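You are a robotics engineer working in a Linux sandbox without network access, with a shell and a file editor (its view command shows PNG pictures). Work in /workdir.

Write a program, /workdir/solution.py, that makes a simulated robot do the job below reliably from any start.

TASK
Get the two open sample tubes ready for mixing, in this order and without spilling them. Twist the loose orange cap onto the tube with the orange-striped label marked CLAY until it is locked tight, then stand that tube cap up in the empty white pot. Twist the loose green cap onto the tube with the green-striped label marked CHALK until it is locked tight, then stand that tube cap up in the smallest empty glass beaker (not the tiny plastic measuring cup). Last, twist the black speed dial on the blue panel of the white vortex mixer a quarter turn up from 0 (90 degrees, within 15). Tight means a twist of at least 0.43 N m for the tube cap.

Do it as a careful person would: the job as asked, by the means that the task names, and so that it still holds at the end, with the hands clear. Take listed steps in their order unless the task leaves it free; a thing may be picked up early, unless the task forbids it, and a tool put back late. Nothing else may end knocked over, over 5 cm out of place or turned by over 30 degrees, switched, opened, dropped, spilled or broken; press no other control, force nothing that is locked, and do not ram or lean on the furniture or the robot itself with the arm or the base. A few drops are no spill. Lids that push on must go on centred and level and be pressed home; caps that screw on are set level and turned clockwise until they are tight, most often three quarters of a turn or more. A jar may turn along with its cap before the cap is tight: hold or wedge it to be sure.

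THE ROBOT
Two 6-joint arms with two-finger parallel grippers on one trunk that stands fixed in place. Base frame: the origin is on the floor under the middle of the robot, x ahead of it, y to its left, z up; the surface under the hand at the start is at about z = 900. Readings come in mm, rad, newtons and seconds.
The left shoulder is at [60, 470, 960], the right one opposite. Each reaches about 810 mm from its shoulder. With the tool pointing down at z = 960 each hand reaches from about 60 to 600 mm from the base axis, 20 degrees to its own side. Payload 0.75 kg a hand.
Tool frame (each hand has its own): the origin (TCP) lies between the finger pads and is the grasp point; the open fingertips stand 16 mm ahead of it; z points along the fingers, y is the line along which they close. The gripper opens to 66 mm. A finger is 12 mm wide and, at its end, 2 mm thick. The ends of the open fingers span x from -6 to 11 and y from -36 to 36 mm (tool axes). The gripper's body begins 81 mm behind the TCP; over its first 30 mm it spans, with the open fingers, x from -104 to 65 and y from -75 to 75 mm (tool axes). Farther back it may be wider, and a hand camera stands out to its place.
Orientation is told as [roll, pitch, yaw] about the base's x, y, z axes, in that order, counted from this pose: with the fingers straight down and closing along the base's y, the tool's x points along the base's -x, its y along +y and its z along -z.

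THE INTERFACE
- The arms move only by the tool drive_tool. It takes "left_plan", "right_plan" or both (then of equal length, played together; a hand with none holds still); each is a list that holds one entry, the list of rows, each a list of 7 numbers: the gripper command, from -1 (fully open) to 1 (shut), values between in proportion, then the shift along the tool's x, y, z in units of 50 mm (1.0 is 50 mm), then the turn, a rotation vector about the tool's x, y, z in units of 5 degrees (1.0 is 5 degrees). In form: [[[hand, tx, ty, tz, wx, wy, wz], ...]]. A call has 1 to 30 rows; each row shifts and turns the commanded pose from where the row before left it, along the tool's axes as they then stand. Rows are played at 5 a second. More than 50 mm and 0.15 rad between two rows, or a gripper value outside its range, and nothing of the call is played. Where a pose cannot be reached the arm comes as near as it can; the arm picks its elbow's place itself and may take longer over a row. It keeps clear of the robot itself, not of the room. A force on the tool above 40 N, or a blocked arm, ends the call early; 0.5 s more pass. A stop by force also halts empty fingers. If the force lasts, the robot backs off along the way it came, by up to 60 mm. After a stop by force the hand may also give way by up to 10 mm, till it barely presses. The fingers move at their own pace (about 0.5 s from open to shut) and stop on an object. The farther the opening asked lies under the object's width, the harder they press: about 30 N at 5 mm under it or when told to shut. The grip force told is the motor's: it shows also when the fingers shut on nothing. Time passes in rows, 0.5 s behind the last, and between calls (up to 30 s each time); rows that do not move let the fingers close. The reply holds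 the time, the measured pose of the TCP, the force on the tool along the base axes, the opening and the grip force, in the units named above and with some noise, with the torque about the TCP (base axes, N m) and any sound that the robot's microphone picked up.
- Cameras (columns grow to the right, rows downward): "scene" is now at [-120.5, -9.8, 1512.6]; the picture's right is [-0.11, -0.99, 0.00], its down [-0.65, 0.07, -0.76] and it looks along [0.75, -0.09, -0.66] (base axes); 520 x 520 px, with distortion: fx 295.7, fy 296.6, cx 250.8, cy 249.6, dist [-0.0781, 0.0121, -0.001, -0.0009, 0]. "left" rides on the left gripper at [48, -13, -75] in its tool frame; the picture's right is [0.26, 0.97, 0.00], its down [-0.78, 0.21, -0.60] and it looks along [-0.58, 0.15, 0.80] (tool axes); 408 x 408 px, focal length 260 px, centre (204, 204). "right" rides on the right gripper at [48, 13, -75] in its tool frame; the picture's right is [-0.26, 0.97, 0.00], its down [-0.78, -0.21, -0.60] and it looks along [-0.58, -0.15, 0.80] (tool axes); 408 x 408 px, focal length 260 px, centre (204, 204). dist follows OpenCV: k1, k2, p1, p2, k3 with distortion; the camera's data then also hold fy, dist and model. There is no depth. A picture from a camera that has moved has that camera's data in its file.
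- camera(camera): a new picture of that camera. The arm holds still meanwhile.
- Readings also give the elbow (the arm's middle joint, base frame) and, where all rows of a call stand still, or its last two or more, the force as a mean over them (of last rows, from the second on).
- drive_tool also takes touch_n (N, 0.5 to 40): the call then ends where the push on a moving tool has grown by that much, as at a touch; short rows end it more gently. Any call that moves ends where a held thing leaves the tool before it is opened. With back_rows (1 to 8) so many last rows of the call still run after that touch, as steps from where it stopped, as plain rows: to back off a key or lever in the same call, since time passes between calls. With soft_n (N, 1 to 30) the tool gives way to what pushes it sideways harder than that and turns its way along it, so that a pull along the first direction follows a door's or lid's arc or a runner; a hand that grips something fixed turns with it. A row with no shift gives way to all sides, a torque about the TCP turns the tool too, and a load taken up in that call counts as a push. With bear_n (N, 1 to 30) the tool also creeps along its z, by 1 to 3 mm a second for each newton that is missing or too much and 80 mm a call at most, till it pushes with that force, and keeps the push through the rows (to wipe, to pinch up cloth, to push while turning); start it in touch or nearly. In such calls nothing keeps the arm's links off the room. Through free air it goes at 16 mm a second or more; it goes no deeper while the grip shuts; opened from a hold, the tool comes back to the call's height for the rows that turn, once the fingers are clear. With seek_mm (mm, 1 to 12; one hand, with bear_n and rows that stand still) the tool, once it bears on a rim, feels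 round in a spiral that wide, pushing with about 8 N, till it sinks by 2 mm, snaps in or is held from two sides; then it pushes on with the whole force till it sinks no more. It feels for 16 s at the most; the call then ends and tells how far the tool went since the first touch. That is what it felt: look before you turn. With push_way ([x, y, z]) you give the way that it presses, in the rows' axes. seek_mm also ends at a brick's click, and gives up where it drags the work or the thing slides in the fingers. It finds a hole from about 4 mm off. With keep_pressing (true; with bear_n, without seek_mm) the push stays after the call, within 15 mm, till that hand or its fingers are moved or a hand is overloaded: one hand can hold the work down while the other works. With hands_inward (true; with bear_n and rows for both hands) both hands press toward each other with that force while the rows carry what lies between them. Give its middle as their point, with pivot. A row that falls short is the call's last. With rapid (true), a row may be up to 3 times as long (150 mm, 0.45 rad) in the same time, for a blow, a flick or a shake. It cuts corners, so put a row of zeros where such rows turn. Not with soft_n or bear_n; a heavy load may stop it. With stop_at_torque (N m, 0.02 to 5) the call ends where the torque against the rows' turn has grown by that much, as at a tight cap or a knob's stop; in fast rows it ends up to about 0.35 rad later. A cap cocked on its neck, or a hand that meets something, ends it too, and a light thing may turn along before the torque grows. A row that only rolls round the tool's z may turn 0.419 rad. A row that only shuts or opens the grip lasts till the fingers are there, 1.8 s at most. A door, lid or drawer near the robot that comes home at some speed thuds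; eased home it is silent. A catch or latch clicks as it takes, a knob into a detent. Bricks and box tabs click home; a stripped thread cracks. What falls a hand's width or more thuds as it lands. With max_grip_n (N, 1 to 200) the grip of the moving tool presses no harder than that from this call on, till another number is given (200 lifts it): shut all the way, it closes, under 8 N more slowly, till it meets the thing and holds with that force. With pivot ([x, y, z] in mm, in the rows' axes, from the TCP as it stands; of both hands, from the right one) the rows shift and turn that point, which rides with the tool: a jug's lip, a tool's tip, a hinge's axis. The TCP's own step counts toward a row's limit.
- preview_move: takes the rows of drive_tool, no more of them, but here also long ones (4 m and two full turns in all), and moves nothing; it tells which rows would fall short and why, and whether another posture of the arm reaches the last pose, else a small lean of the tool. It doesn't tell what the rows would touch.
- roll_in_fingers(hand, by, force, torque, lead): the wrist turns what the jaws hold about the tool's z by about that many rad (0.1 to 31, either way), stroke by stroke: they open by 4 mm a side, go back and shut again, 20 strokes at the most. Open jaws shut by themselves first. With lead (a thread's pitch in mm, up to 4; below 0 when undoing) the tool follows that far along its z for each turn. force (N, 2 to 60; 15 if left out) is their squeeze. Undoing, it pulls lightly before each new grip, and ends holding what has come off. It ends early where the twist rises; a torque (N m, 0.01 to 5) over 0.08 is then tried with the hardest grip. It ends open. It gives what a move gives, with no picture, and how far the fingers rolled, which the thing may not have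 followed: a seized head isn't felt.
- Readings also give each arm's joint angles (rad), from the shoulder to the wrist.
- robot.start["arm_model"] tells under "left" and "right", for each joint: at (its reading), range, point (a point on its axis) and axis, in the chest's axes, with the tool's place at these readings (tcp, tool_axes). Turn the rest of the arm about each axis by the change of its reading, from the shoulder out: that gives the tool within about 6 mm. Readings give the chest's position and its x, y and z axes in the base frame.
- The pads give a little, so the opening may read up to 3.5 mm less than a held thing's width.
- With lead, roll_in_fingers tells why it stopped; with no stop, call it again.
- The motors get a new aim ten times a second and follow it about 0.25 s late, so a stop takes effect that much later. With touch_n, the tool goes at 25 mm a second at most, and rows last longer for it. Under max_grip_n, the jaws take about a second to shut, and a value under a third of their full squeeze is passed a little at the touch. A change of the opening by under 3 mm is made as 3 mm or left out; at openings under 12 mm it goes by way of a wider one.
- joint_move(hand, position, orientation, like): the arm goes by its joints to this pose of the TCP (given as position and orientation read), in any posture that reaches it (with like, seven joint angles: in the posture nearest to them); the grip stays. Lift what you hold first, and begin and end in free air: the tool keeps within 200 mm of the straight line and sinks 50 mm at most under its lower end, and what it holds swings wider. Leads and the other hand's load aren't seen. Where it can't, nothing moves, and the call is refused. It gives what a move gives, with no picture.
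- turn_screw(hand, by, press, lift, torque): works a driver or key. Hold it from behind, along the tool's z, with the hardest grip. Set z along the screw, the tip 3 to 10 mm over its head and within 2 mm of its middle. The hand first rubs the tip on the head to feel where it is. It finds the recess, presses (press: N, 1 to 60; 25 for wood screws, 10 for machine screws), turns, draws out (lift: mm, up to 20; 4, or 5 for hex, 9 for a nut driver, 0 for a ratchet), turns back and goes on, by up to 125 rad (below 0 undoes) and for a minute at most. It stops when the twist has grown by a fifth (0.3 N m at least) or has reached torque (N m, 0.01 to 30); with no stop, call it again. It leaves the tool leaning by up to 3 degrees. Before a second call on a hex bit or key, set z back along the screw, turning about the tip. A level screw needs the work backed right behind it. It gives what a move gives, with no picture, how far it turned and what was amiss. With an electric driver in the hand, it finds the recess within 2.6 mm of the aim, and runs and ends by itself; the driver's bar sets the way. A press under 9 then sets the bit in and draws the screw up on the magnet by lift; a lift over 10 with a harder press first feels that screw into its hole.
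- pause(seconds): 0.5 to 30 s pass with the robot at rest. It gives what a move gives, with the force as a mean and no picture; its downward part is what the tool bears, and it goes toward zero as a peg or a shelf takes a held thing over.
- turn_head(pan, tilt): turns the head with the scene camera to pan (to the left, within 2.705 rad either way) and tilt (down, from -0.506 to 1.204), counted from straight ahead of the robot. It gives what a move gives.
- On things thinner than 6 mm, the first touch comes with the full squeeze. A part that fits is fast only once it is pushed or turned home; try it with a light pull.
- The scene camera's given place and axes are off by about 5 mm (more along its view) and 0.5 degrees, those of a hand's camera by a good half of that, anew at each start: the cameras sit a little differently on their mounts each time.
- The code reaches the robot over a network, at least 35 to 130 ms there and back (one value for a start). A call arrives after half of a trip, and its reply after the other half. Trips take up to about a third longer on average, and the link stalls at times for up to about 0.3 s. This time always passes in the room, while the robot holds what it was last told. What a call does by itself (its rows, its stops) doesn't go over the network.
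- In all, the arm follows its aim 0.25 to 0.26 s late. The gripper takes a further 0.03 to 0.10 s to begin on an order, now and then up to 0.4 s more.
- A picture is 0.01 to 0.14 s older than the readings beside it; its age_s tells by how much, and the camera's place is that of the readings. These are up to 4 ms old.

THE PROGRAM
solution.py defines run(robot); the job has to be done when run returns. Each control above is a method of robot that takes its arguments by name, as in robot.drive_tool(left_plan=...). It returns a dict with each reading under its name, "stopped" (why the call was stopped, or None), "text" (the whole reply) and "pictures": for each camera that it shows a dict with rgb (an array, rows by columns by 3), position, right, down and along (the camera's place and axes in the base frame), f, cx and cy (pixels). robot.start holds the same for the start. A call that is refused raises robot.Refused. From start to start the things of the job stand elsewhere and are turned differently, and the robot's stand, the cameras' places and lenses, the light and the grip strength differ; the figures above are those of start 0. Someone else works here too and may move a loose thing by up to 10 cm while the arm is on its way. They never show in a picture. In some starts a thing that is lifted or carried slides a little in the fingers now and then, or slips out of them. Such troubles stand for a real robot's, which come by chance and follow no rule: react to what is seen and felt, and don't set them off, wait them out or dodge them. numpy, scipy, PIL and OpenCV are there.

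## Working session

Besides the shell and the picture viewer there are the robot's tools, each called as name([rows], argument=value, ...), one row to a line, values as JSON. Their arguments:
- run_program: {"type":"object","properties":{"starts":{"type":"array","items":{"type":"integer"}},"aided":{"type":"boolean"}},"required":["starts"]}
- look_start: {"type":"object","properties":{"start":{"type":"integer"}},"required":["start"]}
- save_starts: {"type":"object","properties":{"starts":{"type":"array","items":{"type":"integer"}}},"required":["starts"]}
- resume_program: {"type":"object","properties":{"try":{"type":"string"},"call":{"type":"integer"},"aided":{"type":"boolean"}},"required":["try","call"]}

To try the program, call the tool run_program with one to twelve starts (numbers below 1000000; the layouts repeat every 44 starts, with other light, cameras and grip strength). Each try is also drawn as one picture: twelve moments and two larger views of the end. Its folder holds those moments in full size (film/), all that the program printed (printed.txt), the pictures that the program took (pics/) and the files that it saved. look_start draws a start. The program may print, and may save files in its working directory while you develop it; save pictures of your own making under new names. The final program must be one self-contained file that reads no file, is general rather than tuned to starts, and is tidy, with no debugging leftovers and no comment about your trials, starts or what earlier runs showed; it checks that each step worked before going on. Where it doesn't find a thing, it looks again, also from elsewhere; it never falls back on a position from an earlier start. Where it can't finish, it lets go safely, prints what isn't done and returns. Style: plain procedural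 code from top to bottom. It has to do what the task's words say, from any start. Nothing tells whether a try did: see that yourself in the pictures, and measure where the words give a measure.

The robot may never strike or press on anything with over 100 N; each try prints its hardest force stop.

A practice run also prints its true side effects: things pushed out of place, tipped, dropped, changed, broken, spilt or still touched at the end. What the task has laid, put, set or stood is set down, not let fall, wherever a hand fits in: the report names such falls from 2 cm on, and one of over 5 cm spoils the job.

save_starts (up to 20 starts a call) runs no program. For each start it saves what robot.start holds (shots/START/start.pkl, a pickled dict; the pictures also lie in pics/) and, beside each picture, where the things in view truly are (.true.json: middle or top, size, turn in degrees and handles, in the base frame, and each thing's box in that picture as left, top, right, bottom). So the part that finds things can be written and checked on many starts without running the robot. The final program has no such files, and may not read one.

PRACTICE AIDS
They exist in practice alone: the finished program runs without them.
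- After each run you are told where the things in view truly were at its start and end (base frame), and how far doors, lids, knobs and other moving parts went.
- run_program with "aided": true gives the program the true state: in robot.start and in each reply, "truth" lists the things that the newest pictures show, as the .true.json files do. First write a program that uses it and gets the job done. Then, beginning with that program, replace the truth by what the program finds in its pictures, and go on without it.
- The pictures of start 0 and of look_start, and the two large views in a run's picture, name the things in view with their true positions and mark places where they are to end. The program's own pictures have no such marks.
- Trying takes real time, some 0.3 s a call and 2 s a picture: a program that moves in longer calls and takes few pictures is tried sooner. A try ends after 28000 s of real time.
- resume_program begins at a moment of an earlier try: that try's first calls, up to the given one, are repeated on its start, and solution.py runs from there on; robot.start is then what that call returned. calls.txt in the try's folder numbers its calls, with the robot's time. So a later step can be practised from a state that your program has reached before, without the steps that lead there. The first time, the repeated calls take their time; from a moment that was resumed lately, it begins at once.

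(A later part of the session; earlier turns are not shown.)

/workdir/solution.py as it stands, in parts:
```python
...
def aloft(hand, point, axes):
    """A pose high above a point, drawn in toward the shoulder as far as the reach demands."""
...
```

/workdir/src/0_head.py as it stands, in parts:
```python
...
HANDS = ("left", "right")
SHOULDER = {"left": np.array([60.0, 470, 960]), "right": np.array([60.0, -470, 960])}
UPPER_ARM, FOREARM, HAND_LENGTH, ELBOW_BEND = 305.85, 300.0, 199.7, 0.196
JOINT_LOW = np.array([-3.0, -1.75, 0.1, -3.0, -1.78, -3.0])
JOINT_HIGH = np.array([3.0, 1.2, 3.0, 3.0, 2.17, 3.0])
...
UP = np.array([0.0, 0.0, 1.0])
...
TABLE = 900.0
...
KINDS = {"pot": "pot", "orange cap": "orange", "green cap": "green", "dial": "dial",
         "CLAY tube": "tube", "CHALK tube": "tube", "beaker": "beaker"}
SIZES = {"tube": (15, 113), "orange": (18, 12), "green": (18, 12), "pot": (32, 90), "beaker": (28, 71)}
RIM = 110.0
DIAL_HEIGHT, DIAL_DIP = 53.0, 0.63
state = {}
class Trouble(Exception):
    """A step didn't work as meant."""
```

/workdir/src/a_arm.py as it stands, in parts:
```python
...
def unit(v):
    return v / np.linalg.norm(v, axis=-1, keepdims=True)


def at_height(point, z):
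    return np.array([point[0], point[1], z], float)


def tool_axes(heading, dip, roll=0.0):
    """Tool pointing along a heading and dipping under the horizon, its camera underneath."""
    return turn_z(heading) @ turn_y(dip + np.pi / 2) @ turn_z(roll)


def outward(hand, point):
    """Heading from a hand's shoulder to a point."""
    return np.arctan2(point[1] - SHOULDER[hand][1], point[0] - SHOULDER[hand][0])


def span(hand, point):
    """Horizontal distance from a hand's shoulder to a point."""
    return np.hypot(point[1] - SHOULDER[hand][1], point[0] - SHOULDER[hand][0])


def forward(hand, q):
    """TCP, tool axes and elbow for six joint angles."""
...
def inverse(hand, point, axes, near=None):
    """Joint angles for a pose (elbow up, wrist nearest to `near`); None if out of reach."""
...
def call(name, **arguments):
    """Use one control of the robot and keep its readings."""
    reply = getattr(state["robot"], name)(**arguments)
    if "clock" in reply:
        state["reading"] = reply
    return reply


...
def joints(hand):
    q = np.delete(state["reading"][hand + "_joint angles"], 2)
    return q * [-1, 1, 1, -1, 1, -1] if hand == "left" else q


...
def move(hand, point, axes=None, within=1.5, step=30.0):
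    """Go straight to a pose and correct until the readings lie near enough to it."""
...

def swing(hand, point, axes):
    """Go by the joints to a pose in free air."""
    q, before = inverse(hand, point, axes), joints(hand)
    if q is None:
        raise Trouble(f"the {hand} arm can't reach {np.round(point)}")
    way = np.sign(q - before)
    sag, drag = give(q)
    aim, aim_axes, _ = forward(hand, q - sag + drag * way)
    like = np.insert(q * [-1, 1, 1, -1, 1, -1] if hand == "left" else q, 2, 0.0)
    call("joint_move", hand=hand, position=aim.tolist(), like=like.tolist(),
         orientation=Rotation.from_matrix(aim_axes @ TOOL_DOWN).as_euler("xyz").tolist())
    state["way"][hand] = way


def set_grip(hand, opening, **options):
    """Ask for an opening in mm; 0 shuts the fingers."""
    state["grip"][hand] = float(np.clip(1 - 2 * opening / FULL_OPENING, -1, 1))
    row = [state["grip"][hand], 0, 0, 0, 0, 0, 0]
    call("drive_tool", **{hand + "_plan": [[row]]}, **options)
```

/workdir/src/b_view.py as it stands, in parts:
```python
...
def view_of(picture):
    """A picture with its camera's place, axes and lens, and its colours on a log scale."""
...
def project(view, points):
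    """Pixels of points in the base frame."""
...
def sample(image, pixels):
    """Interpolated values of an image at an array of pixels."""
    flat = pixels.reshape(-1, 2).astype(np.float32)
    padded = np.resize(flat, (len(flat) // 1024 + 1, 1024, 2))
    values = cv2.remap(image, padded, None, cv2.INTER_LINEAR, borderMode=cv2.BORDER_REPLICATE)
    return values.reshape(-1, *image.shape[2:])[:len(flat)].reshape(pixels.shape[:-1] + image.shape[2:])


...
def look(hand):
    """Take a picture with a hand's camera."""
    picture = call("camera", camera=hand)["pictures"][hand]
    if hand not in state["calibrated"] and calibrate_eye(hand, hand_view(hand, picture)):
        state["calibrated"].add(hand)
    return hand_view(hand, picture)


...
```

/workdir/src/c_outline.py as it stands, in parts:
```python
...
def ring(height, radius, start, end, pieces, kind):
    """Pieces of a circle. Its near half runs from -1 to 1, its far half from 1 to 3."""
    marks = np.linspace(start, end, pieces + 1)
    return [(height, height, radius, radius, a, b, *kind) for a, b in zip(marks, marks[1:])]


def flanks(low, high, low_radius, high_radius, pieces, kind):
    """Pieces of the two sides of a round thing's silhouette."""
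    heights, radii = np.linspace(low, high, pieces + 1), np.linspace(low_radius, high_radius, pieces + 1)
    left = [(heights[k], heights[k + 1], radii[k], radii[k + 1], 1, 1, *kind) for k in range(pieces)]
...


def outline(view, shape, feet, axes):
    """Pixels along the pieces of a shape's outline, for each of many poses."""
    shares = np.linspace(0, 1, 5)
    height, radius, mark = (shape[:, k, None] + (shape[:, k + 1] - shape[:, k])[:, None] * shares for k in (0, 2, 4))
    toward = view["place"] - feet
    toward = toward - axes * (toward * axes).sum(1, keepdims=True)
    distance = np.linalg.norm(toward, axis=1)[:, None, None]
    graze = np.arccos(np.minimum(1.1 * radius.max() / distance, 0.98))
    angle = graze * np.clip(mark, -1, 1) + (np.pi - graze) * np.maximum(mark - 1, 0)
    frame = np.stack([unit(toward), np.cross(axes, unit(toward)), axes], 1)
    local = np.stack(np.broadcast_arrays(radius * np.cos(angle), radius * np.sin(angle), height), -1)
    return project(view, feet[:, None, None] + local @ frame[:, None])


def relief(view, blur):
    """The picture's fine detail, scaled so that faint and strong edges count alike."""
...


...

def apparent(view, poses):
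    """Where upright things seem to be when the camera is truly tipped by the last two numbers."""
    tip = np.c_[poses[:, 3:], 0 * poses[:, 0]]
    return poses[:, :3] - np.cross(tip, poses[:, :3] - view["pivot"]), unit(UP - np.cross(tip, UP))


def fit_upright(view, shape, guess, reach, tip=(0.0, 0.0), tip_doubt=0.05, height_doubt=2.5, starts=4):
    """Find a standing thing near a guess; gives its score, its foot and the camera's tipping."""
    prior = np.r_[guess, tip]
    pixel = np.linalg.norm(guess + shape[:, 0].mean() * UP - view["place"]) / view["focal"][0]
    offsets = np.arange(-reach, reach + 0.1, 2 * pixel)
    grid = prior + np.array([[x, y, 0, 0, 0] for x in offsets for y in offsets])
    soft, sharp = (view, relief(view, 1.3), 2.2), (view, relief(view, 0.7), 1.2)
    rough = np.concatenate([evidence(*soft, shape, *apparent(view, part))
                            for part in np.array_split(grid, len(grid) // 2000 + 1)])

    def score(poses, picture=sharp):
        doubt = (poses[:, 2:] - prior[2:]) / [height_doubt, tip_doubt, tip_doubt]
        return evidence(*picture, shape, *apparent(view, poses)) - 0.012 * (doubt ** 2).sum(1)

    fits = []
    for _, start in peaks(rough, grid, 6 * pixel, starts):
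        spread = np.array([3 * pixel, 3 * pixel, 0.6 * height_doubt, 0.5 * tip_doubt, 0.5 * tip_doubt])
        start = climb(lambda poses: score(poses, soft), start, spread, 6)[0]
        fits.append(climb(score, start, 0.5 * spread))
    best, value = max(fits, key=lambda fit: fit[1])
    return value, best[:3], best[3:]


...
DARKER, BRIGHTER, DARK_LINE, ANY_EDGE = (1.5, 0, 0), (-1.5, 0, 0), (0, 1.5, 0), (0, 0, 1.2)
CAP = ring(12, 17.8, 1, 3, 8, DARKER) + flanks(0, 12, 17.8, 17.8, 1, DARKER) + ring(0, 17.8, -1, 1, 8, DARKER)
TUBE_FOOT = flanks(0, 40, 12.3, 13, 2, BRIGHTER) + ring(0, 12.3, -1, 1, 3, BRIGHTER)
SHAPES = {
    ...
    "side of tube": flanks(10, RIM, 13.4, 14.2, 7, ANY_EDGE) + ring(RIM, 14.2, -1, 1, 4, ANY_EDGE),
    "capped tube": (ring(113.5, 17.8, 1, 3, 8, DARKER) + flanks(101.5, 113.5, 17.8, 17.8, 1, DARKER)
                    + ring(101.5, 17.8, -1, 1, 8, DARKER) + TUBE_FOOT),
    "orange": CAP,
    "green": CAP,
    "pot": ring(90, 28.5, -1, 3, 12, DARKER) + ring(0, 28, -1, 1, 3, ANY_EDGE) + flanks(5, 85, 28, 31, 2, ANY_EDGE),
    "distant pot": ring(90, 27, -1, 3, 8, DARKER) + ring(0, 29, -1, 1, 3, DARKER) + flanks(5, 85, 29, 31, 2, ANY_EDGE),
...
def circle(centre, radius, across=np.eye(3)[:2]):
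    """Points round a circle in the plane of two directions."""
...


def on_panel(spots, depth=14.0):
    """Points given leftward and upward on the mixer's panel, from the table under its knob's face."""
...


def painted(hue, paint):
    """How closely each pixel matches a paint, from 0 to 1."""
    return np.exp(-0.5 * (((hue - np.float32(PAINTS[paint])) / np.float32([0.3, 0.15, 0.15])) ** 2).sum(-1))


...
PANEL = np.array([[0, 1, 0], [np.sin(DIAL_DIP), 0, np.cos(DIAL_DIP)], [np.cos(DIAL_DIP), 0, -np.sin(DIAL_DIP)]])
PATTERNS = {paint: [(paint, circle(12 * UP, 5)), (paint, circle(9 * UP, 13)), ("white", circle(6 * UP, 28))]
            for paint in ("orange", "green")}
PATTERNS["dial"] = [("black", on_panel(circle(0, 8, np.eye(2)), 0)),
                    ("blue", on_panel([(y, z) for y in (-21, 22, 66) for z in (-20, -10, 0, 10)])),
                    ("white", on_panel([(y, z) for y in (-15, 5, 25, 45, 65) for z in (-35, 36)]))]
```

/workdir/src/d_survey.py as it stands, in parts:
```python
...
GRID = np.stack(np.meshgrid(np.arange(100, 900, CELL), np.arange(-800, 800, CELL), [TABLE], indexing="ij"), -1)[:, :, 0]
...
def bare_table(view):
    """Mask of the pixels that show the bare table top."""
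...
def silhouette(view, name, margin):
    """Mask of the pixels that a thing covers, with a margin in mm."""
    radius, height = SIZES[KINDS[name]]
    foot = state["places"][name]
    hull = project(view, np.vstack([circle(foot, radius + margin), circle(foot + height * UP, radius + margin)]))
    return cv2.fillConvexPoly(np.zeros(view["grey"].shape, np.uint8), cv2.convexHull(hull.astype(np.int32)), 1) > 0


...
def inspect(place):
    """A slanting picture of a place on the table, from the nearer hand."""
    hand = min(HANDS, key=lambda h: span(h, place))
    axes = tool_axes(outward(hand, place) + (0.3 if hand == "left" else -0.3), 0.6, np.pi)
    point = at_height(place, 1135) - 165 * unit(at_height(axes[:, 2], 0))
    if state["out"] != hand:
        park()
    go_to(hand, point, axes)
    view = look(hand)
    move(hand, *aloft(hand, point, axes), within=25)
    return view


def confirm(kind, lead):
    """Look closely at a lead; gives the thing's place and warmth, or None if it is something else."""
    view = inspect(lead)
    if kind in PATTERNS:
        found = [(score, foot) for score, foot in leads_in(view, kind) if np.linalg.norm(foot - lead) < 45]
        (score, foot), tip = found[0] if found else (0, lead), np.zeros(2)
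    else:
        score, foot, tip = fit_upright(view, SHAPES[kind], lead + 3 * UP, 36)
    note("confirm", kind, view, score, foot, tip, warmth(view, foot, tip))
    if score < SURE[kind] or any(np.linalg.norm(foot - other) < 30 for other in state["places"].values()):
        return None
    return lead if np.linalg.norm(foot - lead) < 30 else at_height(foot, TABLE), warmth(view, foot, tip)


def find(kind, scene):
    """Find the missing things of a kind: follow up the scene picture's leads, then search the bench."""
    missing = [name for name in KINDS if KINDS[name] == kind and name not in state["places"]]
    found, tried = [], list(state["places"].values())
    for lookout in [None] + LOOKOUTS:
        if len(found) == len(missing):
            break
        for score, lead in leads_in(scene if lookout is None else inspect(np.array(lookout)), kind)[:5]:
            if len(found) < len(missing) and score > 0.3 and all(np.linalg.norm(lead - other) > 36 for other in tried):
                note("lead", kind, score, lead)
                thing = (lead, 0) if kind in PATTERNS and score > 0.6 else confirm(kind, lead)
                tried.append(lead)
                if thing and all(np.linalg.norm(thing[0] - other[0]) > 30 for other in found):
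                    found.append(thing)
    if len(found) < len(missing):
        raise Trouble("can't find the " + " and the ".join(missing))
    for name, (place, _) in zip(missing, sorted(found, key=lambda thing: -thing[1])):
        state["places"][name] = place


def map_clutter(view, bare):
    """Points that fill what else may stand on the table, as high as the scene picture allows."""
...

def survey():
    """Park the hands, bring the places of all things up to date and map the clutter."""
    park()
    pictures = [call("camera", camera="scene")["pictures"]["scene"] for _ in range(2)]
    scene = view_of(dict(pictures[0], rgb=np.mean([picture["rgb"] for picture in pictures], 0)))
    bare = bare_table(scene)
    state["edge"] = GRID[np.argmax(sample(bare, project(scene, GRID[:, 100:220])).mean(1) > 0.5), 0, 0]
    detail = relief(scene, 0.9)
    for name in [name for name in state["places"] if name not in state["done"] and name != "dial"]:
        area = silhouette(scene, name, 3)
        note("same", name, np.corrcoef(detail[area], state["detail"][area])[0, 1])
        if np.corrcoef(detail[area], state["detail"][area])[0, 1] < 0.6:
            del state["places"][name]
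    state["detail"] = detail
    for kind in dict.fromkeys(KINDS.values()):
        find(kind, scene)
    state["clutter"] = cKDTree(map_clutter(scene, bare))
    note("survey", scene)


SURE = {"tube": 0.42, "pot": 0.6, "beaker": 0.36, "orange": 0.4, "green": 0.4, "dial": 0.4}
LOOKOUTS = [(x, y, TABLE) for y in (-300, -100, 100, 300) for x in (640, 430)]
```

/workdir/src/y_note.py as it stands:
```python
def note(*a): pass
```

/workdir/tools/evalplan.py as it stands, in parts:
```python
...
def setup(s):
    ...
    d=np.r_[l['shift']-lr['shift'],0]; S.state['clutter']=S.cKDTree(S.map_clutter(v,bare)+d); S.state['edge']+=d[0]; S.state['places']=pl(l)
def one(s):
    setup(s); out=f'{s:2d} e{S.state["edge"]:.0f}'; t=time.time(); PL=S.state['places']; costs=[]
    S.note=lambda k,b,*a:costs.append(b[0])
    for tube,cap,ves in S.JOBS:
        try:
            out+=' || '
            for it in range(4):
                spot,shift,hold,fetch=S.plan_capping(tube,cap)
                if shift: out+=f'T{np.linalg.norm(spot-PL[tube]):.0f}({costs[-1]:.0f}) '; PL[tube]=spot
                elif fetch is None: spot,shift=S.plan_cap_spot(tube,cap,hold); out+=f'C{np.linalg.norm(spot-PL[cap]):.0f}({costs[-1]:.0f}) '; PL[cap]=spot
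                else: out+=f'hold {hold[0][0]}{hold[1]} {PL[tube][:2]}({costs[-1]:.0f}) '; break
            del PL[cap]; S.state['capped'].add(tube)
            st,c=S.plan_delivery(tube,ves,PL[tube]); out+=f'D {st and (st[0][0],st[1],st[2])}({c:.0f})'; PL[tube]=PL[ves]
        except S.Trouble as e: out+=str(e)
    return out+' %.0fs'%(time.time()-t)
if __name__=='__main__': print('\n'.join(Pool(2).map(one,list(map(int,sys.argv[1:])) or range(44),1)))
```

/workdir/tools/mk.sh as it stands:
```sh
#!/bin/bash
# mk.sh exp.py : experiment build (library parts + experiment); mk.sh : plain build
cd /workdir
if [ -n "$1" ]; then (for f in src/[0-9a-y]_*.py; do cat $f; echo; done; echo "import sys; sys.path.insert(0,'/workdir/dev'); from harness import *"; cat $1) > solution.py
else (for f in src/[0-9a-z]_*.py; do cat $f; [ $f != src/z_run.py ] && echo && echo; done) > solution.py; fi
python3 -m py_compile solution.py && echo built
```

```bash
cat /tmp/bash_jobs.1000/afbe2b050c03/stdout /tmp/bash_jobs.1000/afbe2b050c03/stderr | sed 's/\. / /g; s/\.\]/]/g'
```

```text
built
 0 e260 || T135(22) C66(63) C251(24) hold l0.0 [ 365 -175](0) D ('r', 0.3, 0.55)(1) || T105(21) C322(9) hold l0.0 [ 390 -100](0) D ('l', 0.3, 0.28)(12) 52s
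 1 e260 || C213(6) hold l0.0 [ 402 -116](0) D ('r', 0.3, 0.7)(0) || T112(21) C135(3) hold r0.0 [440 175](0) D ('l', 0.3, 0.55)(1) 13s
 2 e260 || T277(24) hold l0.8 [ 390 -100](7) D ('r', 0.3, 0.4)(1) || T76(21) no room to fetch the green cap 25s
 3 e260 || T41(19) C97(13) hold l0.0 [ 340 -225](4) D ('r', 0.3, 0.7)(0) || T125(22) C183(5) hold r0.0 [415 125](0) D ('r', -0.55, 0.28)(5) 26s
 4 e310 || C262(8) hold l0.0 [ 453 -184](1) D ('r', 0.3, 0.28)(2) || C65(8) C100(6) hold r0.0 [453 151](2) D ('l', 0.3, 0.4)(2) 27s
 5 e260 || T151(23) C66(63) C251(24) hold l0.0 [ 365 -175](0) D ('r', 0.3, 0.7)(0) || T63(20) C183(5) hold r0.0 [415 125](0) D ('l', 0.3, 0.55)(1) 55s
 6 e265 || T40(20) C71(14) C112(15) hold l0.0 [ 345 -225](3) D ('r', 0.3, 0.7)(0) || T49(20) C182(5) hold r0.0 [445 175](0) D ('l', 0.3, 0.55)(1) 40s
 7 e260 || C235(14) hold l0.0 [ 453 -147](4) D ('r', -0.3, 0.55)(3) || T219(20) hold r0.0 [365  75](5) D ('l', -0.3, 0.28)(2) 11s
 8 e260 || T40(20) C164(4) hold l0.0 [ 440 -175](0) D ('r', 0.3, 0.7)(0) || T69(20) C183(5) hold r0.0 [440 175](0) D ('l', 0.3, 0.7)(0) 20s
 9 e260 || T81(20) C97(13) hold l0.0 [ 340 -225](4) D ('r', 0.3, 0.7)(0) || C105(27) hold r0.0 [355 197](8) D ('l', 0.3, 0.28)(7) 34s
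10 e305 || T174(23) C61(36) hold l0.0 [ 360 -225](4) D ('r', 0.3, 0.28)(4) || T48(20) no room to fetch the green cap 35s
11 e260 || T195(24) no room to fetch the orange cap || T332(29) C215(30) hold l0.3 [ 365 -200](5) D ('r', -0.55, 0.28)(4) 40s
12 e260 || T216(24) C66(63) C251(24) hold l0.0 [ 365 -175](0) D ('r', 0.3, 0.55)(1) || C72(51) C25(73) C90(53) C195(5) D ('l', 0.3, 0.7)(0) 102s
13 e270 || C236(6) hold l0.0 [ 430 -158](0) D ('r', -0.3, 0.28)(2) || T57(20) C132(4) hold r0.0 [425 175](1) D ('l', 0.3, 0.7)(0) 15s
14 e260 || T228(17) hold l0.0 [ 315 -100](2) D ('r', 0.3, 0.7)(0) || T27(19) C223(6) hold l0.0 [ 440 -150](0) D ('r', -0.3, 0.28)(2) 15s
15 e270 || T49(20) C162(5) hold l0.0 [ 425 -125](1) D ('r', 0.3, 0.55)(2) || T103(21) C182(5) hold r0.0 [425 125](1) D ('r', -0.3, 0.4)(134) 24s
16 e260 || T91(21) C76(13) C168(9) hold l0.0 [ 340 -225](2) D ('r', 0.3, 0.4)(1) || C282(18) hold r0.0 [373 170](0) D ('r', 0.3, 0.4)(3) 51s
17 e260 || C238(11) hold l0.0 [ 378 -227](0) D ('r', 0.3, 0.4)(1) || T76(20) C183(5) hold r0.0 [440 150](0) D ('l', 0.3, 0.28)(3) 28s
18 e260 || T240(20) hold l0.0 [ 315 -100](2) D ('r', 0.3, 0.7)(0) || C282(7) hold r0.0 [411 125](0) D ('r', -0.3, 0.55)(1) 9s
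19 e260 || C164(4) hold l0.0 [ 414 -123](0) D ('r', 0.3, 0.7)(0) || T50(20) C183(5) hold r0.0 [440 175](0) D ('r', -0.3, 0.4)(142) 19s
20 e260 || T123(22) C164(4) hold l0.0 [ 440 -150](0) D ('r', 0.3, 0.7)(0) || C257(12) hold r0.0 [378 219](0) D ('l', 0.3, 0.4)(5) 30s
21 e260 || C238(16) hold l0.0 [ 376 -195](0) D ('r', 0.3, 0.55)(1) || T121(22) C322(9) hold l0.0 [ 390 -100](0) D ('l', 0.3, 0.55)(1) 36s
22 e260 || T83(21) C74(9) hold r0.0 [465 175](3) D ('l', 0.3, 0.55)(1) || T83(13) hold r0.0 [465 175](1) D ('l', 0.3, 0.4)(1) 11s
23 e320 || T88(23) no room to fetch the orange cap || T408(43) no room to fetch the green cap 18s
24 e260 || T64(20) C262(8) hold l0.0 [ 440 -150](1) D ('r', -0.3, 0.4)(3) || T182(19) hold r0.0 [365  75](5) D ('l', 0.3, 0.4)(1) 13s
25 e260 || C262(11) hold l0.0 [ 381 -126](1) D ('r', 0.3, 0.55)(2) || T127(22) no room to fetch the green cap 37s
26 e260 || T144(23) C91(71) C112(16) hold l0.0 [ 365 -200](2) D ('r', 0.3, 0.55)(1) || C105(18) hold r0.0 [339 199](4) D ('l', 0.3, 0.7)(0) 67s
27 e310 || T127(22) no room to fetch the orange cap || T58(20) C307(8) hold r0.0 [440 175](0) D ('l', 0.3, 0.4)(2) 31s
28 e260 || T160(16) hold l0.0 [ 315 -100](2) D ('r', 0.3, 0.7)(0) || T28(19) C223(6) hold l0.0 [ 440 -150](0) D ('r', -0.55, 0.4)(16) 15s
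29 e260 || C69(2) hold l0.55 [ 379 -135](1) D ('r', 0.3, 0.7)(0) || T67(21) C223(8) hold l0.0 [ 390 -100](0) D ('r', 0.3, 0.55)(180) 27s
30 e260 || no room to fetch the orange cap || T46(20) C103(25) hold l0.0 [315 -50](4) D ('r', -0.3, 0.55)(1) 51s
31 e310 || T69(31) C14(39) T25(18) hold l0.0 [365 -75](7) D ('r', 0.3, 0.4)(2) || C282(15) hold r0.0 [425 164](1) D ('r', 0.3, 0.28)(3) 43s
32 e260 || C36(48) T31(13) hold l0.0 [315 -50](2) D ('r', 0.3, 0.7)(1) || T156(23) C95(80) C0(80) C0(80) D ('r', -0.3, 0.4)(152) 145s
33 e260 || T82(20) C97(13) hold l0.0 [ 340 -225](4) D ('r', 0.3, 0.7)(0) || C183(22) hold r0.0 [381 120](0) D ('l', 0.3, 0.28)(12) 53s
34 e260 || C66(13) C25(52) C0(52) C0(52) D ('r', 0.3, 0.55)(1) || T81(21) C183(5) hold r0.0 [415 125](0) D ('r', 0.3, 0.4)(3) 180s
35 e255 || T198(26) hold l0.0 [ 310 -125](8) D ('r', 0.3, 0.7)(0) || T49(20) C224(6) hold l0.0 [ 435 -150](0) D ('r', -0.55, 0.4)(2) 52s
36 e260 || T48(20) C97(13) hold l0.0 [ 340 -225](4) D ('r', 0.3, 0.7)(0) || T64(20) C183(5) hold r0.0 [440 175](0) D ('l', 0.3, 0.55)(1) 39s
37 e310 || T116(21) no room to fetch the orange cap || T224(25) C282(8) hold r0.0 [440 150](1) D ('r', 0.3, 0.28)(2) 52s
38 e260 || T60(20) no room to fetch the orange cap || T49(20) C135(4) hold r0.55 [440 150](1) D ('l', 0.3, 0.55)(1) 48s
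39 e315 || T175(17) hold l0.0 [ 370 -150](3) D ('r', 0.3, 0.7)(0) || T136(22) no room to fetch the green cap 32s
40 e260 || C86(3) hold l0.8 [ 362 -133](1) D ('r', 0.3, 0.7)(0) || T44(20) C223(8) hold l0.0 [ 390 -100](0) D ('r', -0.3, 0.55)(1) 41s
41 e260 || T132(22) C238(6) hold l0.55 [ 415 -150](1) D ('r', 0.3, 0.4)(3) || T43(19) hold r0.0 [315  50](8) D ('r', -0.3, 0.28)(2) 45s
42 e260 || C238(27) hold l0.0 [ 367 -187](1) D ('r', 0.3, 0.55)(1) || C135(4) hold r0.0 [405 175](1) D ('l', 0.3, 0.7)(0) 43s
43 e275 || T106(21) C336(23) hold l0.0 [ 380 -100](2) D ('l', -0.3, 0.4)(1) || hold r0.0 [420 176](1) D ('l', 0.3, 0.7)(0) 11s

real	14m49.749s
user	26m35.847s
sys	0m2.473s
```

```bash
cd /workdir; python - <<'E'
s=open('src/0_head.py').read()
a=s.index('KINDS ='); b=s.index('RIM =')
s=s[:a]+'''THINGS = ("pot", "orange cap", "green cap", "dial", "CLAY tube", "CHALK tube", "beaker")
SIZES = {"tube": (15, 110), "capped tube": (18, 114), "cap": (18, 12), "pot": (32, 90), "beaker": (28, 71)}
'''+s[b:]
s=s.replace("RIM = 110.0","RIM, CAP_SEAT = 110.0, 101.5")
s+='''

def form(name):
    """What a thing is, apart from its colour."""
    return "capped tube" if name in state["capped"] else name.split()[-1]
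'''
open('src/0_head.py','w').write(s)

s=open('src/c_outline.py').read()
s=s.replace('''    "capped tube": (ring(113.5, 17.8, 1, 3, 8, DARKER) + flanks(101.5, 113.5, 17.8, 17.8, 1, DARKER)
                    + ring(101.5, 17.8, -1, 1, 8, DARKER) + TUBE_FOOT),
    "orange": CAP,
    "green": CAP,
''','''    "cap": puck(0, 12, 17.8),
    "capped tube": puck(CAP_SEAT, CAP_SEAT + 12, 17.8) + TUBE_FOOT,
    "dial": puck(-14, 0, 13.3),
    "rim": flanks(75, RIM, 14.1, 14.2, 3, ANY_EDGE) + ring(RIM, 14.2, -1, 1, 8, DARKER),
    "cap from below": (ring(0, 15.3, -1, 1, 8, BRIGHTER) + flanks(0, 12, 17.8, 17.8, 2, ANY_EDGE)
                       + ring(0, 17.8, -1, 1, 6, ANY_EDGE) + ring(12, 17.8, -1, 1, 6, ANY_EDGE)),
''')
s=s.replace('''CAP = ring(12, 17.8, 1, 3, 8, DARKER) + flanks(0, 12, 17.8, 17.8, 1, DARKER) + ring(0, 17.8, -1, 1, 8, DARKER)
''','')
s=s.replace('''def outline(view''','''def puck(low, high, radius):
    """The outline of a dark disc, seen from above."""
    return ring(high, radius, 1, 3, 8, DARKER) + flanks(low, high, radius, radius, 1, DARKER) + ring(low, radius, -1, 1, 8, DARKER)


def outline(view''')
s=s.replace('''PATTERNS = {paint: [(paint, circle(12 * UP, 5)), (paint, circle(9 * UP, 13)), ("white", circle(6 * UP, 28))]
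            for paint in ("orange", "green")}
PATTERNS["dial"] = [("black", on_panel(circle(0, 8, np.eye(2)), 0)),
                    ("blue", on_panel([(y, z) for y in (-21, 22, 66) for z in (-20, -10, 0, 10)])),
                    ("white", on_panel([(y, z) for y in (-15, 5, 25, 45, 65) for z in (-35, 36)]))]
''','''PATTERNS = {
    "orange cap": cap_pattern("orange", 0), "CLAY tube": cap_pattern("orange", CAP_SEAT),
    "green cap": cap_pattern("green", 0), "CHALK tube": cap_pattern("green", CAP_SEAT),
    "dial": [("black", on_panel(circle(0, 8, np.eye(2)), 0)),
             ("blue", on_panel([(y, z) for y in (-21, 22, 66) for z in (-20, -10, 0, 10)])),
             ("white", on_panel([(y, z) for y in (-15, 5, 25, 45, 65) for z in (-35, 36)]))],
}
''')
s=s.replace('''def painted(''','''def cap_pattern(paint, low):
    return [(paint, circle((low + 12) * UP, 5)), (paint, circle((low + 9) * UP, 13)), ("white", circle((low + 6) * UP, 30))]


def painted(''')
s=s.replace('''def apparent(view, poses):
    """Where upright things seem to be when the camera is truly tipped by the last two numbers."""
    tip = np.c_[poses[:, 3:], 0 * poses[:, 0]]
    return poses[:, :3] - np.cross(tip, poses[:, :3] - view["pivot"]), unit(UP - np.cross(tip, UP))
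''','''def apparent(view, poses, axis=UP):
    """Where things and their axes seem to be when the hand is truly tipped by the last two numbers."""
    tip = np.c_[poses[:, 3:], 0 * poses[:, 0]]
    return poses[:, :3] - np.cross(tip, poses[:, :3] - view["pivot"]), unit(axis - np.cross(tip, axis))
''')
s=s.replace("height_doubt=2.5, starts=4):","height_doubt=2.5, axis=UP):").replace("apparent(view, part))","apparent(view, part, axis))").replace("*apparent(view, poses))","*apparent(view, poses, axis))").replace("6 * pixel, starts)","6 * pixel, 3)")
open('src/c_outline.py','w').write(s)

s=open('src/d_survey.py').read()
s=s.replace("SIZES[KINDS[name]]","SIZES[form(name)]")
s=s.replace('''    if state["out"] != hand:
        park()
    go_to(hand, point, axes)
    view = look(hand)
    move(hand, *aloft(hand, point, axes), within=25)
''','''    park(other(hand))
    go_to(hand, point, axes)
    view = look(hand)
    rise(hand)
''')
s=s.replace('''    missing = [name for name in KINDS if KINDS[name] == kind and name not in state["places"]]
''','').replace("def find(kind, scene):",'def find(kind, missing, scene):')
a=s.index('def survey'); b=s.index('SURE =')
s=s[:a]+'''def survey():
    """Park the hands, bring the places of all things up to date and map the clutter."""
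    park(*HANDS)
    pictures = [call("camera", camera="scene")["pictures"]["scene"] for _ in range(2)]
    scene = view_of(dict(pictures[0], rgb=np.mean([picture["rgb"] for picture in pictures], 0)))
    bare, detail = bare_table(scene), relief(scene, 0.9)
    state["edge"] = GRID[np.argmax(sample(bare, project(scene, GRID[:, 100:220])).mean(1) > 0.5), 0, 0]
    wanted = [name for name in THINGS if name not in state["done"]]
    for name in wanted:
        if name in state["places"] and name != "dial":
            area = silhouette(scene, name, 3)
            note("same", name, np.corrcoef(detail[area], state["detail"][area])[0, 1])
            if np.corrcoef(detail[area], state["detail"][area])[0, 1] < 0.6:
                del state["places"][name]
    state["detail"] = detail
    kinds = {name: "tube" if form(name) == "tube" else name for name in wanted if name not in state["places"]}
    for kind in dict.fromkeys(kinds.values()):
        find(kind, [name for name in kinds if kinds[name] == kind], scene)
    state["clutter"] = cKDTree(map_clutter(scene, bare))
    note("survey", scene)


'''+s[b:].replace('{"tube": 0.42, "pot": 0.6, "beaker": 0.36, "orange": 0.4, "green": 0.4, "dial": 0.4}','{"tube": 0.42, "pot": 0.6, "beaker": 0.36}')
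s=s.replace("SURE[kind]","SURE.get(kind, 0.4)")
open('src/d_survey.py','w').write(s)

s=open('src/a_arm.py').read()
s=s.replace('''def outward(''','''def other(hand):
    return HANDS[hand == "left"]


def outward(''')
s=s.replace('''def swing(hand, point, axes):
    """Go by the joints to a pose in free air."""
    q, before = inverse(hand, point, axes), joints(hand)
    if q is None:
        raise Trouble(f"the {hand} arm can't reach {np.round(point)}")
    way = np.sign(q - before)
''','''def raised(hand, q):
    """The same posture, lifted about the shoulder until the hand is high over everything."""
    q = q.copy()
    while forward(hand, q)[0][2] < 1195:
        q[1] -= 0.03
    return q


def swing(hand, q):
    """Go by the joints to a posture in free air."""
    way = np.sign(q - joints(hand))
''')
s=s.replace('''def set_grip(''','''def go_to(hand, point, axes):
    """From high up, swing over a pose and come down to it."""
    q = inverse(hand, point, axes)
    if q is None:
        raise Trouble(f"the {hand} arm can't reach {np.round(point)}")
    state["parked"].discard(hand)
    swing(hand, raised(hand, q))
    move(hand, point, axes, within=5)


def rise(hand):
    move(hand, *forward(hand, raised(hand, joints(hand)))[:2], within=25)


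def park(*hands):
    """Take hands out of the way of the scene camera and of each other."""
    for hand in hands:
        if hand not in state["parked"]:
            side = 1 if hand == "left" else -1
            swing(hand, inverse(hand, np.array([280, 400 * side, 1200.0]), tool_axes(-0.3 * side, 1.4)))
            state["parked"].add(hand)


def set_grip(''')
open('src/a_arm.py','w').write(s)
E
cat > src/e_plan.py <<'E'
# ---------------------------------------------------------------- planning
# A stance is (hand, veer, dip, roll): the tool heads `veer` off the line from its shoulder.
# A route is a list of poses (point, axes) joined by straight lines.

OPENING = 58.0
ENOUGH_ROOM = 22.0
HOPELESS = 100.0
GRASPS = {"cap": (6.5, 12), "tube": (92, 0), "capped tube": (107.5, 3)}    # height, distance ahead of the TCP
HOLD_HEIGHT, HOLD_DIP = 68.0, 0.08
VEERS = (0.3, -0.3, 0.55, -0.55, 0.8, -0.8)
ROLLS = tuple(sorted(np.arange(-2.75, 2.8, 0.25), key=abs))

FINGER_BALLS = np.array([[4, 3, 10, 7], [2, 6, -6, 11], [8, 10, -26, 13], [-8, 10, -26, 13],
                         [14, 14, -50, 16], [-14, 14, -50, 16], [0, 14, -72, 18]]) + [0, OPENING / 2, 0, 0]
HAND_BALLS = np.vstack([FINGER_BALLS, FINGER_BALLS * [1, -1, 1, 1], [[0, y, -95, 20] for y in range(-60, 61, 24)],
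                        [[51, 13, -87, 17], [51, -13, -87, 17], [-55, 0, -126, 23], [-92, 0, -126, 23]],
                        [[0, 0, z, 42] for z in (-140, -172, -205)]])


def axes_at(stance, point):
    hand, veer, dip, roll = stance
    return tool_axes(outward(hand, point) + veer, dip, roll)


def grasp_pose(name, stance, place, back=0.0, lift=0.0):
    """The pose that grasps a thing at a place, drawn back along the tool or lifted."""
    height, ahead = GRASPS[form(name)]
    axes = axes_at(stance, place)
    return place + (height + lift) * UP - (ahead + back) * axes[:, 2], axes


def reach_route(name, stance, place):
    """The two poses to look at a thing from, and the grasp."""
    if stance[2] < 1.5:
        return [grasp_pose(name, stance, place, back) for back in (150, 70, 0)]
    drawn_in = place + unit(at_height(SHOULDER[stance[0]] - place, 0)) * max(0, span(stance[0], place) - 505)
    return [grasp_pose(name, stance, drawn_in, 115), grasp_pose(name, stance, place, 30), grasp_pose(name, stance, place)]


def hold_pose(stance, place, back=0.0, lift=0.0):
    axes = axes_at(stance, place)
    return place + (HOLD_HEIGHT + lift) * UP - back * unit(at_height(axes[:, 2], 0)), axes


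def deliver_route(tube, stance, vessel, place):
    """From where the hand looks at a vessel, over its mouth, down into it and back along the tool."""
    above = grasp_pose(tube, stance, place, lift=SIZES[vessel][1] + 16)
    before = above[0] - 65 * unit(at_height(above[1][:, 2], 0)), above[1]
    return [before, above, grasp_pose(tube, stance, place, lift=4), grasp_pose(tube, stance, place, 45, 10)]


def arm_balls(hand, q):
    """Balls (x, y, z, radius) that enclose a hand and its forearm."""
    point, axes, elbow = forward(hand, q)
    forearm = elbow + np.outer([0.3, 0.5, 0.7, 0.85], point - HAND_LENGTH * axes[:, 2] - elbow)
    return np.vstack([np.c_[point + HAND_BALLS[:, :3] @ axes.T, HAND_BALLS[:, 3]], np.c_[forearm, [42] * 4]])


def thing_balls(name, foot):
    """Balls that enclose a standing thing."""
    radius, height = SIZES[form(name)]
    heights = np.linspace(height - 0.8 * radius, min(height - 0.8 * radius, radius), 5)
    return np.c_[foot + np.outer(heights, UP), [1.1 * radius] * 5]


def things_but(*names):
    return np.vstack([thing_balls(name, foot) for name, foot in state["places"].items() if name not in names + ("dial",)])


def room(hand, route, obstacles, load=None):
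    """Least margin in mm that an arm keeps along a route: to things, to the table and to its own limits.

    An empty hand comes down onto the route from high up."""
    q, least, balls = None, ENOUGH_ROOM, []
    for point, axes in route:
        last, q = q, inverse(hand, point, axes, q)
        if q is None or (last is not None and abs(q - last).max() > 1.3):
            return -ENOUGH_ROOM
        stretch = np.linalg.norm(point - HAND_LENGTH * axes[:, 2] - SHOULDER[hand])
        least = min(least, 2 * (602 - stretch), 150 * min((q - JOINT_LOW).min(), (JOINT_HIGH - q).min(), abs(q[4]) - 0.05))
        if load:
            height, ahead = GRASPS[form(load)]
            balls.append(np.vstack([arm_balls(hand, q), thing_balls(load, point + ahead * axes[:, 2] - height * UP)]))
        else:
            balls += [arm_balls(hand, q - [0, 0.3, 0, 0, 0, 0])] * (last is None) + [arm_balls(hand, q)]
    bodies = np.array(balls)[:, 2 * len(FINGER_BALLS):len(HAND_BALLS)]
    least = min(least, (bodies[..., 2] - bodies[..., 3]).min() - TABLE + 14)
    balls = np.vstack([np.linspace(a, b, int(abs(a - b).max() / 20) + 2).reshape(-1, 4) for a, b in zip(balls, balls[1:])])
    balls = balls[balls[:, 2] - balls[:, 3] < (obstacles[:, 2] + obstacles[:, 3]).max() + ENOUGH_ROOM]
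    if least < 0 or not len(balls):
        return least
    apart = cdist(balls[:, :3], obstacles[:, :3]) - obstacles[:, 3] - balls[:, 3:]
    clutter = (state["clutter"].query(balls[:, :3], distance_upper_bound=60)[0] - balls[:, 3]).min()
    return min(least, apart.min(), clutter + 10 if clutter > 0 else 10 + 0.3 * clutter)


def cramp(*margins):
    """The cost of working with so little room."""
    return (ENOUGH_ROOM - min(margins)) ** 2 / 20 + HOPELESS * (min(margins) < 0)


def cheapest(options, cost, enough=0.5):
    """The cheapest of some options, listed by preference, and its cost."""
    best = (None, np.inf)
    for rank, option in enumerate(options):
        if best[1] < 0.1 * rank + enough:
            break
        best = min(best, (option, cost(option) + 0.1 * rank), key=lambda pair: pair[1])
    return best


def plan_shift(name, spot):
    """The best stance for carrying a thing low over the table to a spot, and its cost."""
    ends, others = (state["places"][name], spot), things_but(name)

    def cost(stance):
        total = cramp(room(stance[0], [grasp_pose(name, stance, end, lift=18) for end in ends], others, name))
        for end in ends:
            if total < HOPELESS:
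                total = max(total, cramp(room(stance[0], reach_route(name, stance, end), others)))
        return total

    dips = (1.25, 1.0) if form(name) == "cap" else (0.9, 0.7, 0.5)
    return cheapest([(hand, veer, dip, np.pi) for dip in dips for hand in HANDS for veer in VEERS
                     if max(span(hand, end) for end in ends) < 585 + 200 * np.cos(dip)], cost)


def plan_fetch(cap, place, capper, others):
    """The best stance for taking a cap from straight above, and its cost."""
    stances = [(capper, 0.0, np.pi / 2, roll) for roll in ROLLS if span(capper, place) < 570]
    return cheapest(stances, lambda stance: cramp(room(capper, reach_route(cap, stance, place), others)))


def plan_hold(tube, cap, spot, capper):
    """The best stance for holding a tube at a spot while the other hand twists, and its cost."""
    holder, others = other(capper), things_but(tube, cap)
    if span(capper, spot) > 530 or span(holder, spot) > 780:
        return None, np.inf
    twisting = min(room(capper, [(spot + height * UP, axes_at((capper, 0, np.pi / 2, roll), spot)) for height in (142, 116)], others)
                   for roll in (-1.6, -0.8, 0, 0.8))
    return cheapest([(holder, veer, HOLD_DIP, 0.0) for veer in (0.0,) + VEERS],
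                    lambda stance: cramp(twisting, room(holder, [hold_pose(stance, spot, 65, 12), hold_pose(stance, spot, -14)], others)))


def free_spots(name):
    """Spots on the bare table where a thing could be put, nearest first."""
    spots = np.array([[x, y, TABLE] for x in np.arange(state["edge"] + 55, 600, 25) for y in range(-350, 351, 25)])
    others = things_but(name)
    apart = (cdist(spots[:, :2], others[:, :2]) - others[:, 3]).min(1)
    spots = spots[(apart > 55) & (state["clutter"].query(spots)[0] > 45)]
    return spots[np.argsort(np.linalg.norm(spots - state["places"][name], axis=1))]


def plan_cap(tube, cap, capper):
    """How a hand best gets the cap: (cost, stance for fetching it, or else a spot and stance to carry it to first)."""
    if tube in state["capped"]:
        return 0, None, None
    place, others = state["places"][cap], things_but(cap)
    fetch, cost = plan_fetch(cap, place, capper, others)
    best = cost, fetch, None
    for spot in free_spots(cap):
        cost = 7 + np.linalg.norm(spot - place) / 60
        if cost > min(best[0], 12 + np.linalg.norm(place - SHOULDER[capper]) / 60):
            break
        cost += 2 * plan_fetch(cap, spot, capper, others)[1]
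        if cost < min(best[0], 20):
            shift, shifting = plan_shift(cap, spot)
            best = min(best, (cost + shifting, None, (cap, shift, spot)), key=lambda plan: plan[0])
    return best


def plan_capping(tube, cap):
    """The cheapest way to cap a tube: (a thing to carry elsewhere first or None, holding stance, fetching stance)."""
    place, best = state["places"][tube], (HOPELESS,)
    caps = {capper: plan_cap(tube, cap, capper) for capper in HANDS}
    for spot in [place] + list(free_spots(tube)):
        moving = 0 if spot is place else 10 + np.linalg.norm(spot - place) / 40
        for capper, (fetching, fetch, errand) in caps.items():
            cost = moving + min(fetching, 40 if moving else np.inf)
            if cost < best[0]:
                hold, holding = plan_hold(tube, cap, spot, capper)
                cost += holding * (2 if moving else 1)
            if cost < best[0] and moving:
                shift, shifting = plan_shift(tube, spot)
                cost, errand = cost + shifting, (tube, shift, spot)
            if cost < best[0]:
                best = cost, errand, hold, fetch
    note("plan", best)
    if best[0] >= HOPELESS:
        raise Trouble(f"there is no room to cap the {tube}")
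    return best[1:]


def plan_delivery(tube, vessel):
    """The best stances for taking a capped tube and for standing it in a vessel."""
    spot, target = state["places"][tube], state["places"][vessel]
    others, around = things_but(tube, vessel), things_but(tube)
    best = (HOPELESS,)
    for rank, dip in enumerate((0.7, 0.55, 0.4, 0.28, 0.9)):
        for hand in HANDS:
            stances = [(hand, veer, dip, np.pi) for veer in VEERS]
            for put in stances:
                route = deliver_route(tube, put, vessel, target)
                cost = 0.3 * rank + cramp(room(hand, route[:3], others, tube), room(hand, route[:1:-1], others))
                for take in stances if cost < best[0] else ():
                    carry = [grasp_pose(tube, take, spot, lift=lift) for lift in (0, SIZES[vessel][1] + 16)] + route[:1]
                    total = cost + cramp(room(hand, reach_route(tube, take, spot), around), room(hand, carry, around, tube))
                    best = min(best, (total, take, put), key=lambda plan: plan[0])
    note("plan", best)
    if best[0] >= HOPELESS:
        raise Trouble(f"there is no way to bring the {tube} to the {vessel}")
    return best[1:]
E
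tools/mk.sh; python - <<'E'
s=open('/workdir/tools/evalplan.py').read()
a=s.index('def one')
s=s[:a]+'''def one(s):
    setup(s); out=f'{s:2d}'; t=time.time(); PL=S.state['places']; costs=[]
    S.note=lambda k,b,*a:costs.append(b[0])
    for tube,cap,ves in S.JOBS:
        try:
            out+=' || '
            for it in range(4):
                errand,hold,fetch=S.plan_capping(tube,cap)
                if errand: n,st,spot=errand; out+=f'{n.split()[1][0].upper()}{np.linalg.norm(spot-PL[n]):.0f}({costs[-1]:.0f}) '; PL[n]=spot
                else: out+=f'{hold[0][0]}{hold[1]} {PL[tube][0]:.0f},{PL[tube][1]:.0f}({costs[-1]:.0f}) '; break
            del PL[cap]; S.state['capped'].add(tube); here=PL[tube]; 
            try: a,b=S.plan_delivery(tube,ves); out+=f'D {a[0][0]} {b[2]}({costs[-1]:.0f})'
            finally: PL[tube]=PL[ves]+[0,0,7]
        except S.Trouble as e: out+=str(e)[9:22]
    return out+' %.0fs'%(time.time()-t)
if __name__=='__main__': print('\\n'.join(Pool(2).map(one,list(map(int,sys.argv[1:])) or range(44),1)))
'''
open('/workdir/tools/evalplan.py','w').write(s)
E
time timeout 550 python tools/evalplan.py
```

```text
built
 0 || T69(12) l0.3 440,-175(0) D r 0.55(0) || T149(14) r0.0 440,125(0) D l 0.28(17) 2s
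 1 || l0.0 402,-116(1) D r 0.7(0) || T88(12) r0.0 415,200(0) D l 0.7(0) 2s
 2 || T223(16) l0.55 415,-150(1) D r 0.4(1) || T116(14) l0.0 415,-100(0) D r 0.7(0) 6s
 3 || T25(11) l0.0 365,-225(0) D r 0.7(0) || T111(13) r0.0 440,125(0) D r 0.4(2) 2s
 4 || l0.0 453,-184(0) D r 0.4(1) || r0.0 453,151(5) D l 0.4(1) 1s
 5 || T114(13) l0.0 415,-150(1) D r 0.7(0) || T60(12) r0.0 440,125(0) D l 0.55(0) 2s
 6 || T24(11) l0.0 370,-225(0) D r 0.7(0) || T44(11) r0.0 420,200(0) D l 0.55(0) 2s
 7 || l0.0 453,-147(0) D r 0.55(0) || T101(13) r0.0 465,175(0) D l 0.4(1) 2s
 8 || T21(11) l0.0 465,-175(0) D r 0.7(0) || T45(11) r0.0 465,175(0) D l 0.7(0) 2s
 9 || T49(11) l0.0 415,-200(0) D r 0.7(0) || r0.0 355,197(0) D l 0.28(1) 2s
10 || T174(14) l0.0 360,-225(0) D r 0.28(1) || T30(19) r0.0 410,100(4) D r 0.4(1) 6s
11 || T131(14) l0.0 415,-150(1) D r 0.7(0) || T23(11) r0.0 440,125(0) D r 0.28(2) 2s
12 || T164(14) l0.0 465,-150(0) D r 0.55(0) || r0.0 359,153(1) D l 0.7(0) 2s
13 || l0.0 430,-158(0) D r 0.4(1) || T38(11) r0.0 400,200(1) D l 0.7(0) 1s
14 || T228(16) l0.0 315,-100(0) D r 0.7(0) || l0.0 454,-127(1) D r 0.28(1) 5s
15 || T26(11) l0.0 450,-125(0) D r 0.55(0) || T88(12) r0.0 425,100(1) no way to bri 1s
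16 || T71(12) l0.0 365,-225(2) D r 0.55(0) || r0.0 373,170(0) D l 0.4(1) 5s
17 || l0.0 378,-227(1) D r 0.4(1) || T60(12) r0.0 465,150(0) D l 0.28(1) 2s
18 || T124(14) l0.55 440,-150(0) D r 0.7(0) || C32(8) r0.0 411,125(0) D r 0.55(0) 6s
19 || l0.0 414,-123(3) D r 0.7(0) || T42(11) r0.0 465,175(0) no way to bri 1s
20 || T117(13) l0.0 465,-150(0) D r 0.7(0) || r0.0 378,219(0) D l 0.55(0) 1s
21 || l0.0 376,-195(0) D r 0.7(0) || T135(13) r0.0 440,125(0) D l 0.55(0) 1s
22 || T44(11) r0.0 440,125(0) D l 0.55(0) || T83(12) r0.0 465,175(0) D l 0.4(1) 2s
23 || T71(12) r0.0 450,125(1) D l 0.4(1) || T165(14) r0.0 450,150(0) D l 0.28(1) 2s
24 || T39(12) l0.0 415,-100(0) D l 0.55(0) || T69(12) r0.0 440,175(0) D l 0.4(1) 1s
25 || l0.0 381,-126(0) D r 0.55(0) || T152(14) r0.0 440,175(0) D l 0.28(1) 2s
26 || T89(17) l0.0 415,-150(1) D r 0.55(0) || r0.0 339,199(0) D l 0.7(0) 2s
27 || T127(13) l0.0 365,-225(1) D r 0.7(0) || T35(14) r0.0 465,175(3) D l 0.4(1) 3s
28 || T160(14) l0.0 315,-100(0) D r 0.7(0) || l0.0 453,-125(2) D r 0.4(21) 5s
29 || l0.55 379,-135(5) D r 0.7(0) || T59(14) l0.0 415,-100(0) no way to bri 3s
30 || l0.3 304,-185(6) D r 0.7(0) || C35(15) l0.0 360,-40(5) D r 0.55(0) 6s
31 || T69(12) l0.0 365,-50(0) D r 0.4(1) || r0.0 425,164(3) D r 0.28(1) 4s
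32 || l0.3 340,-31(6) D r 0.7(0) || T88(12) r0.0 440,125(0) D r 0.28(45) 4s
33 || T35(11) l0.0 415,-200(0) D r 0.7(0) || r0.0 381,120(9) D l 0.4(12) 5s
34 || l0.0 344,-165(3) D r 0.55(0) || T74(12) r0.0 440,125(0) D l 0.4(1) 1s
35 || T198(18) l0.0 310,-125(2) D r 0.7(0) || T47(11) l0.0 460,-150(0) D r 0.55(0) 3s
36 || T28(11) l0.0 365,-225(0) D r 0.7(0) || T57(12) r0.0 465,175(0) D l 0.55(0) 1s
37 || T116(13) l0.0 365,-225(1) D r 0.28(9) || T182(18) r0.0 415,100(4) D r 0.55(0) 4s
38 || T154(14) l0.0 415,-100(1) D r 0.7(0) || T33(11) r0.0 440,125(0) D l 0.55(0) 1s
39 || T175(14) l0.0 370,-150(0) D r 0.7(0) || T78(12) l0.0 470,-150(0) D r 0.4(1) 2s
40 || l0.8 362,-133(6) D r 0.7(0) || T44(21) l0.0 390,-100(1) D r 0.55(0) 4s
41 || T82(19) l0.8 415,-100(5) D l 0.55(0) || r0.0 357,39(2) D r 0.4(1) 8s
42 || l0.0 367,-187(0) D r 0.55(0) || r0.0 405,175(1) D l 0.7(0) 1s
43 || T136(14) r0.0 330,25(1) D l 0.55(0) || r0.0 420,176(0) D l 0.7(0) 2s
real	1m16.063s
user	1m55.835s
sys	0m2.709s
```

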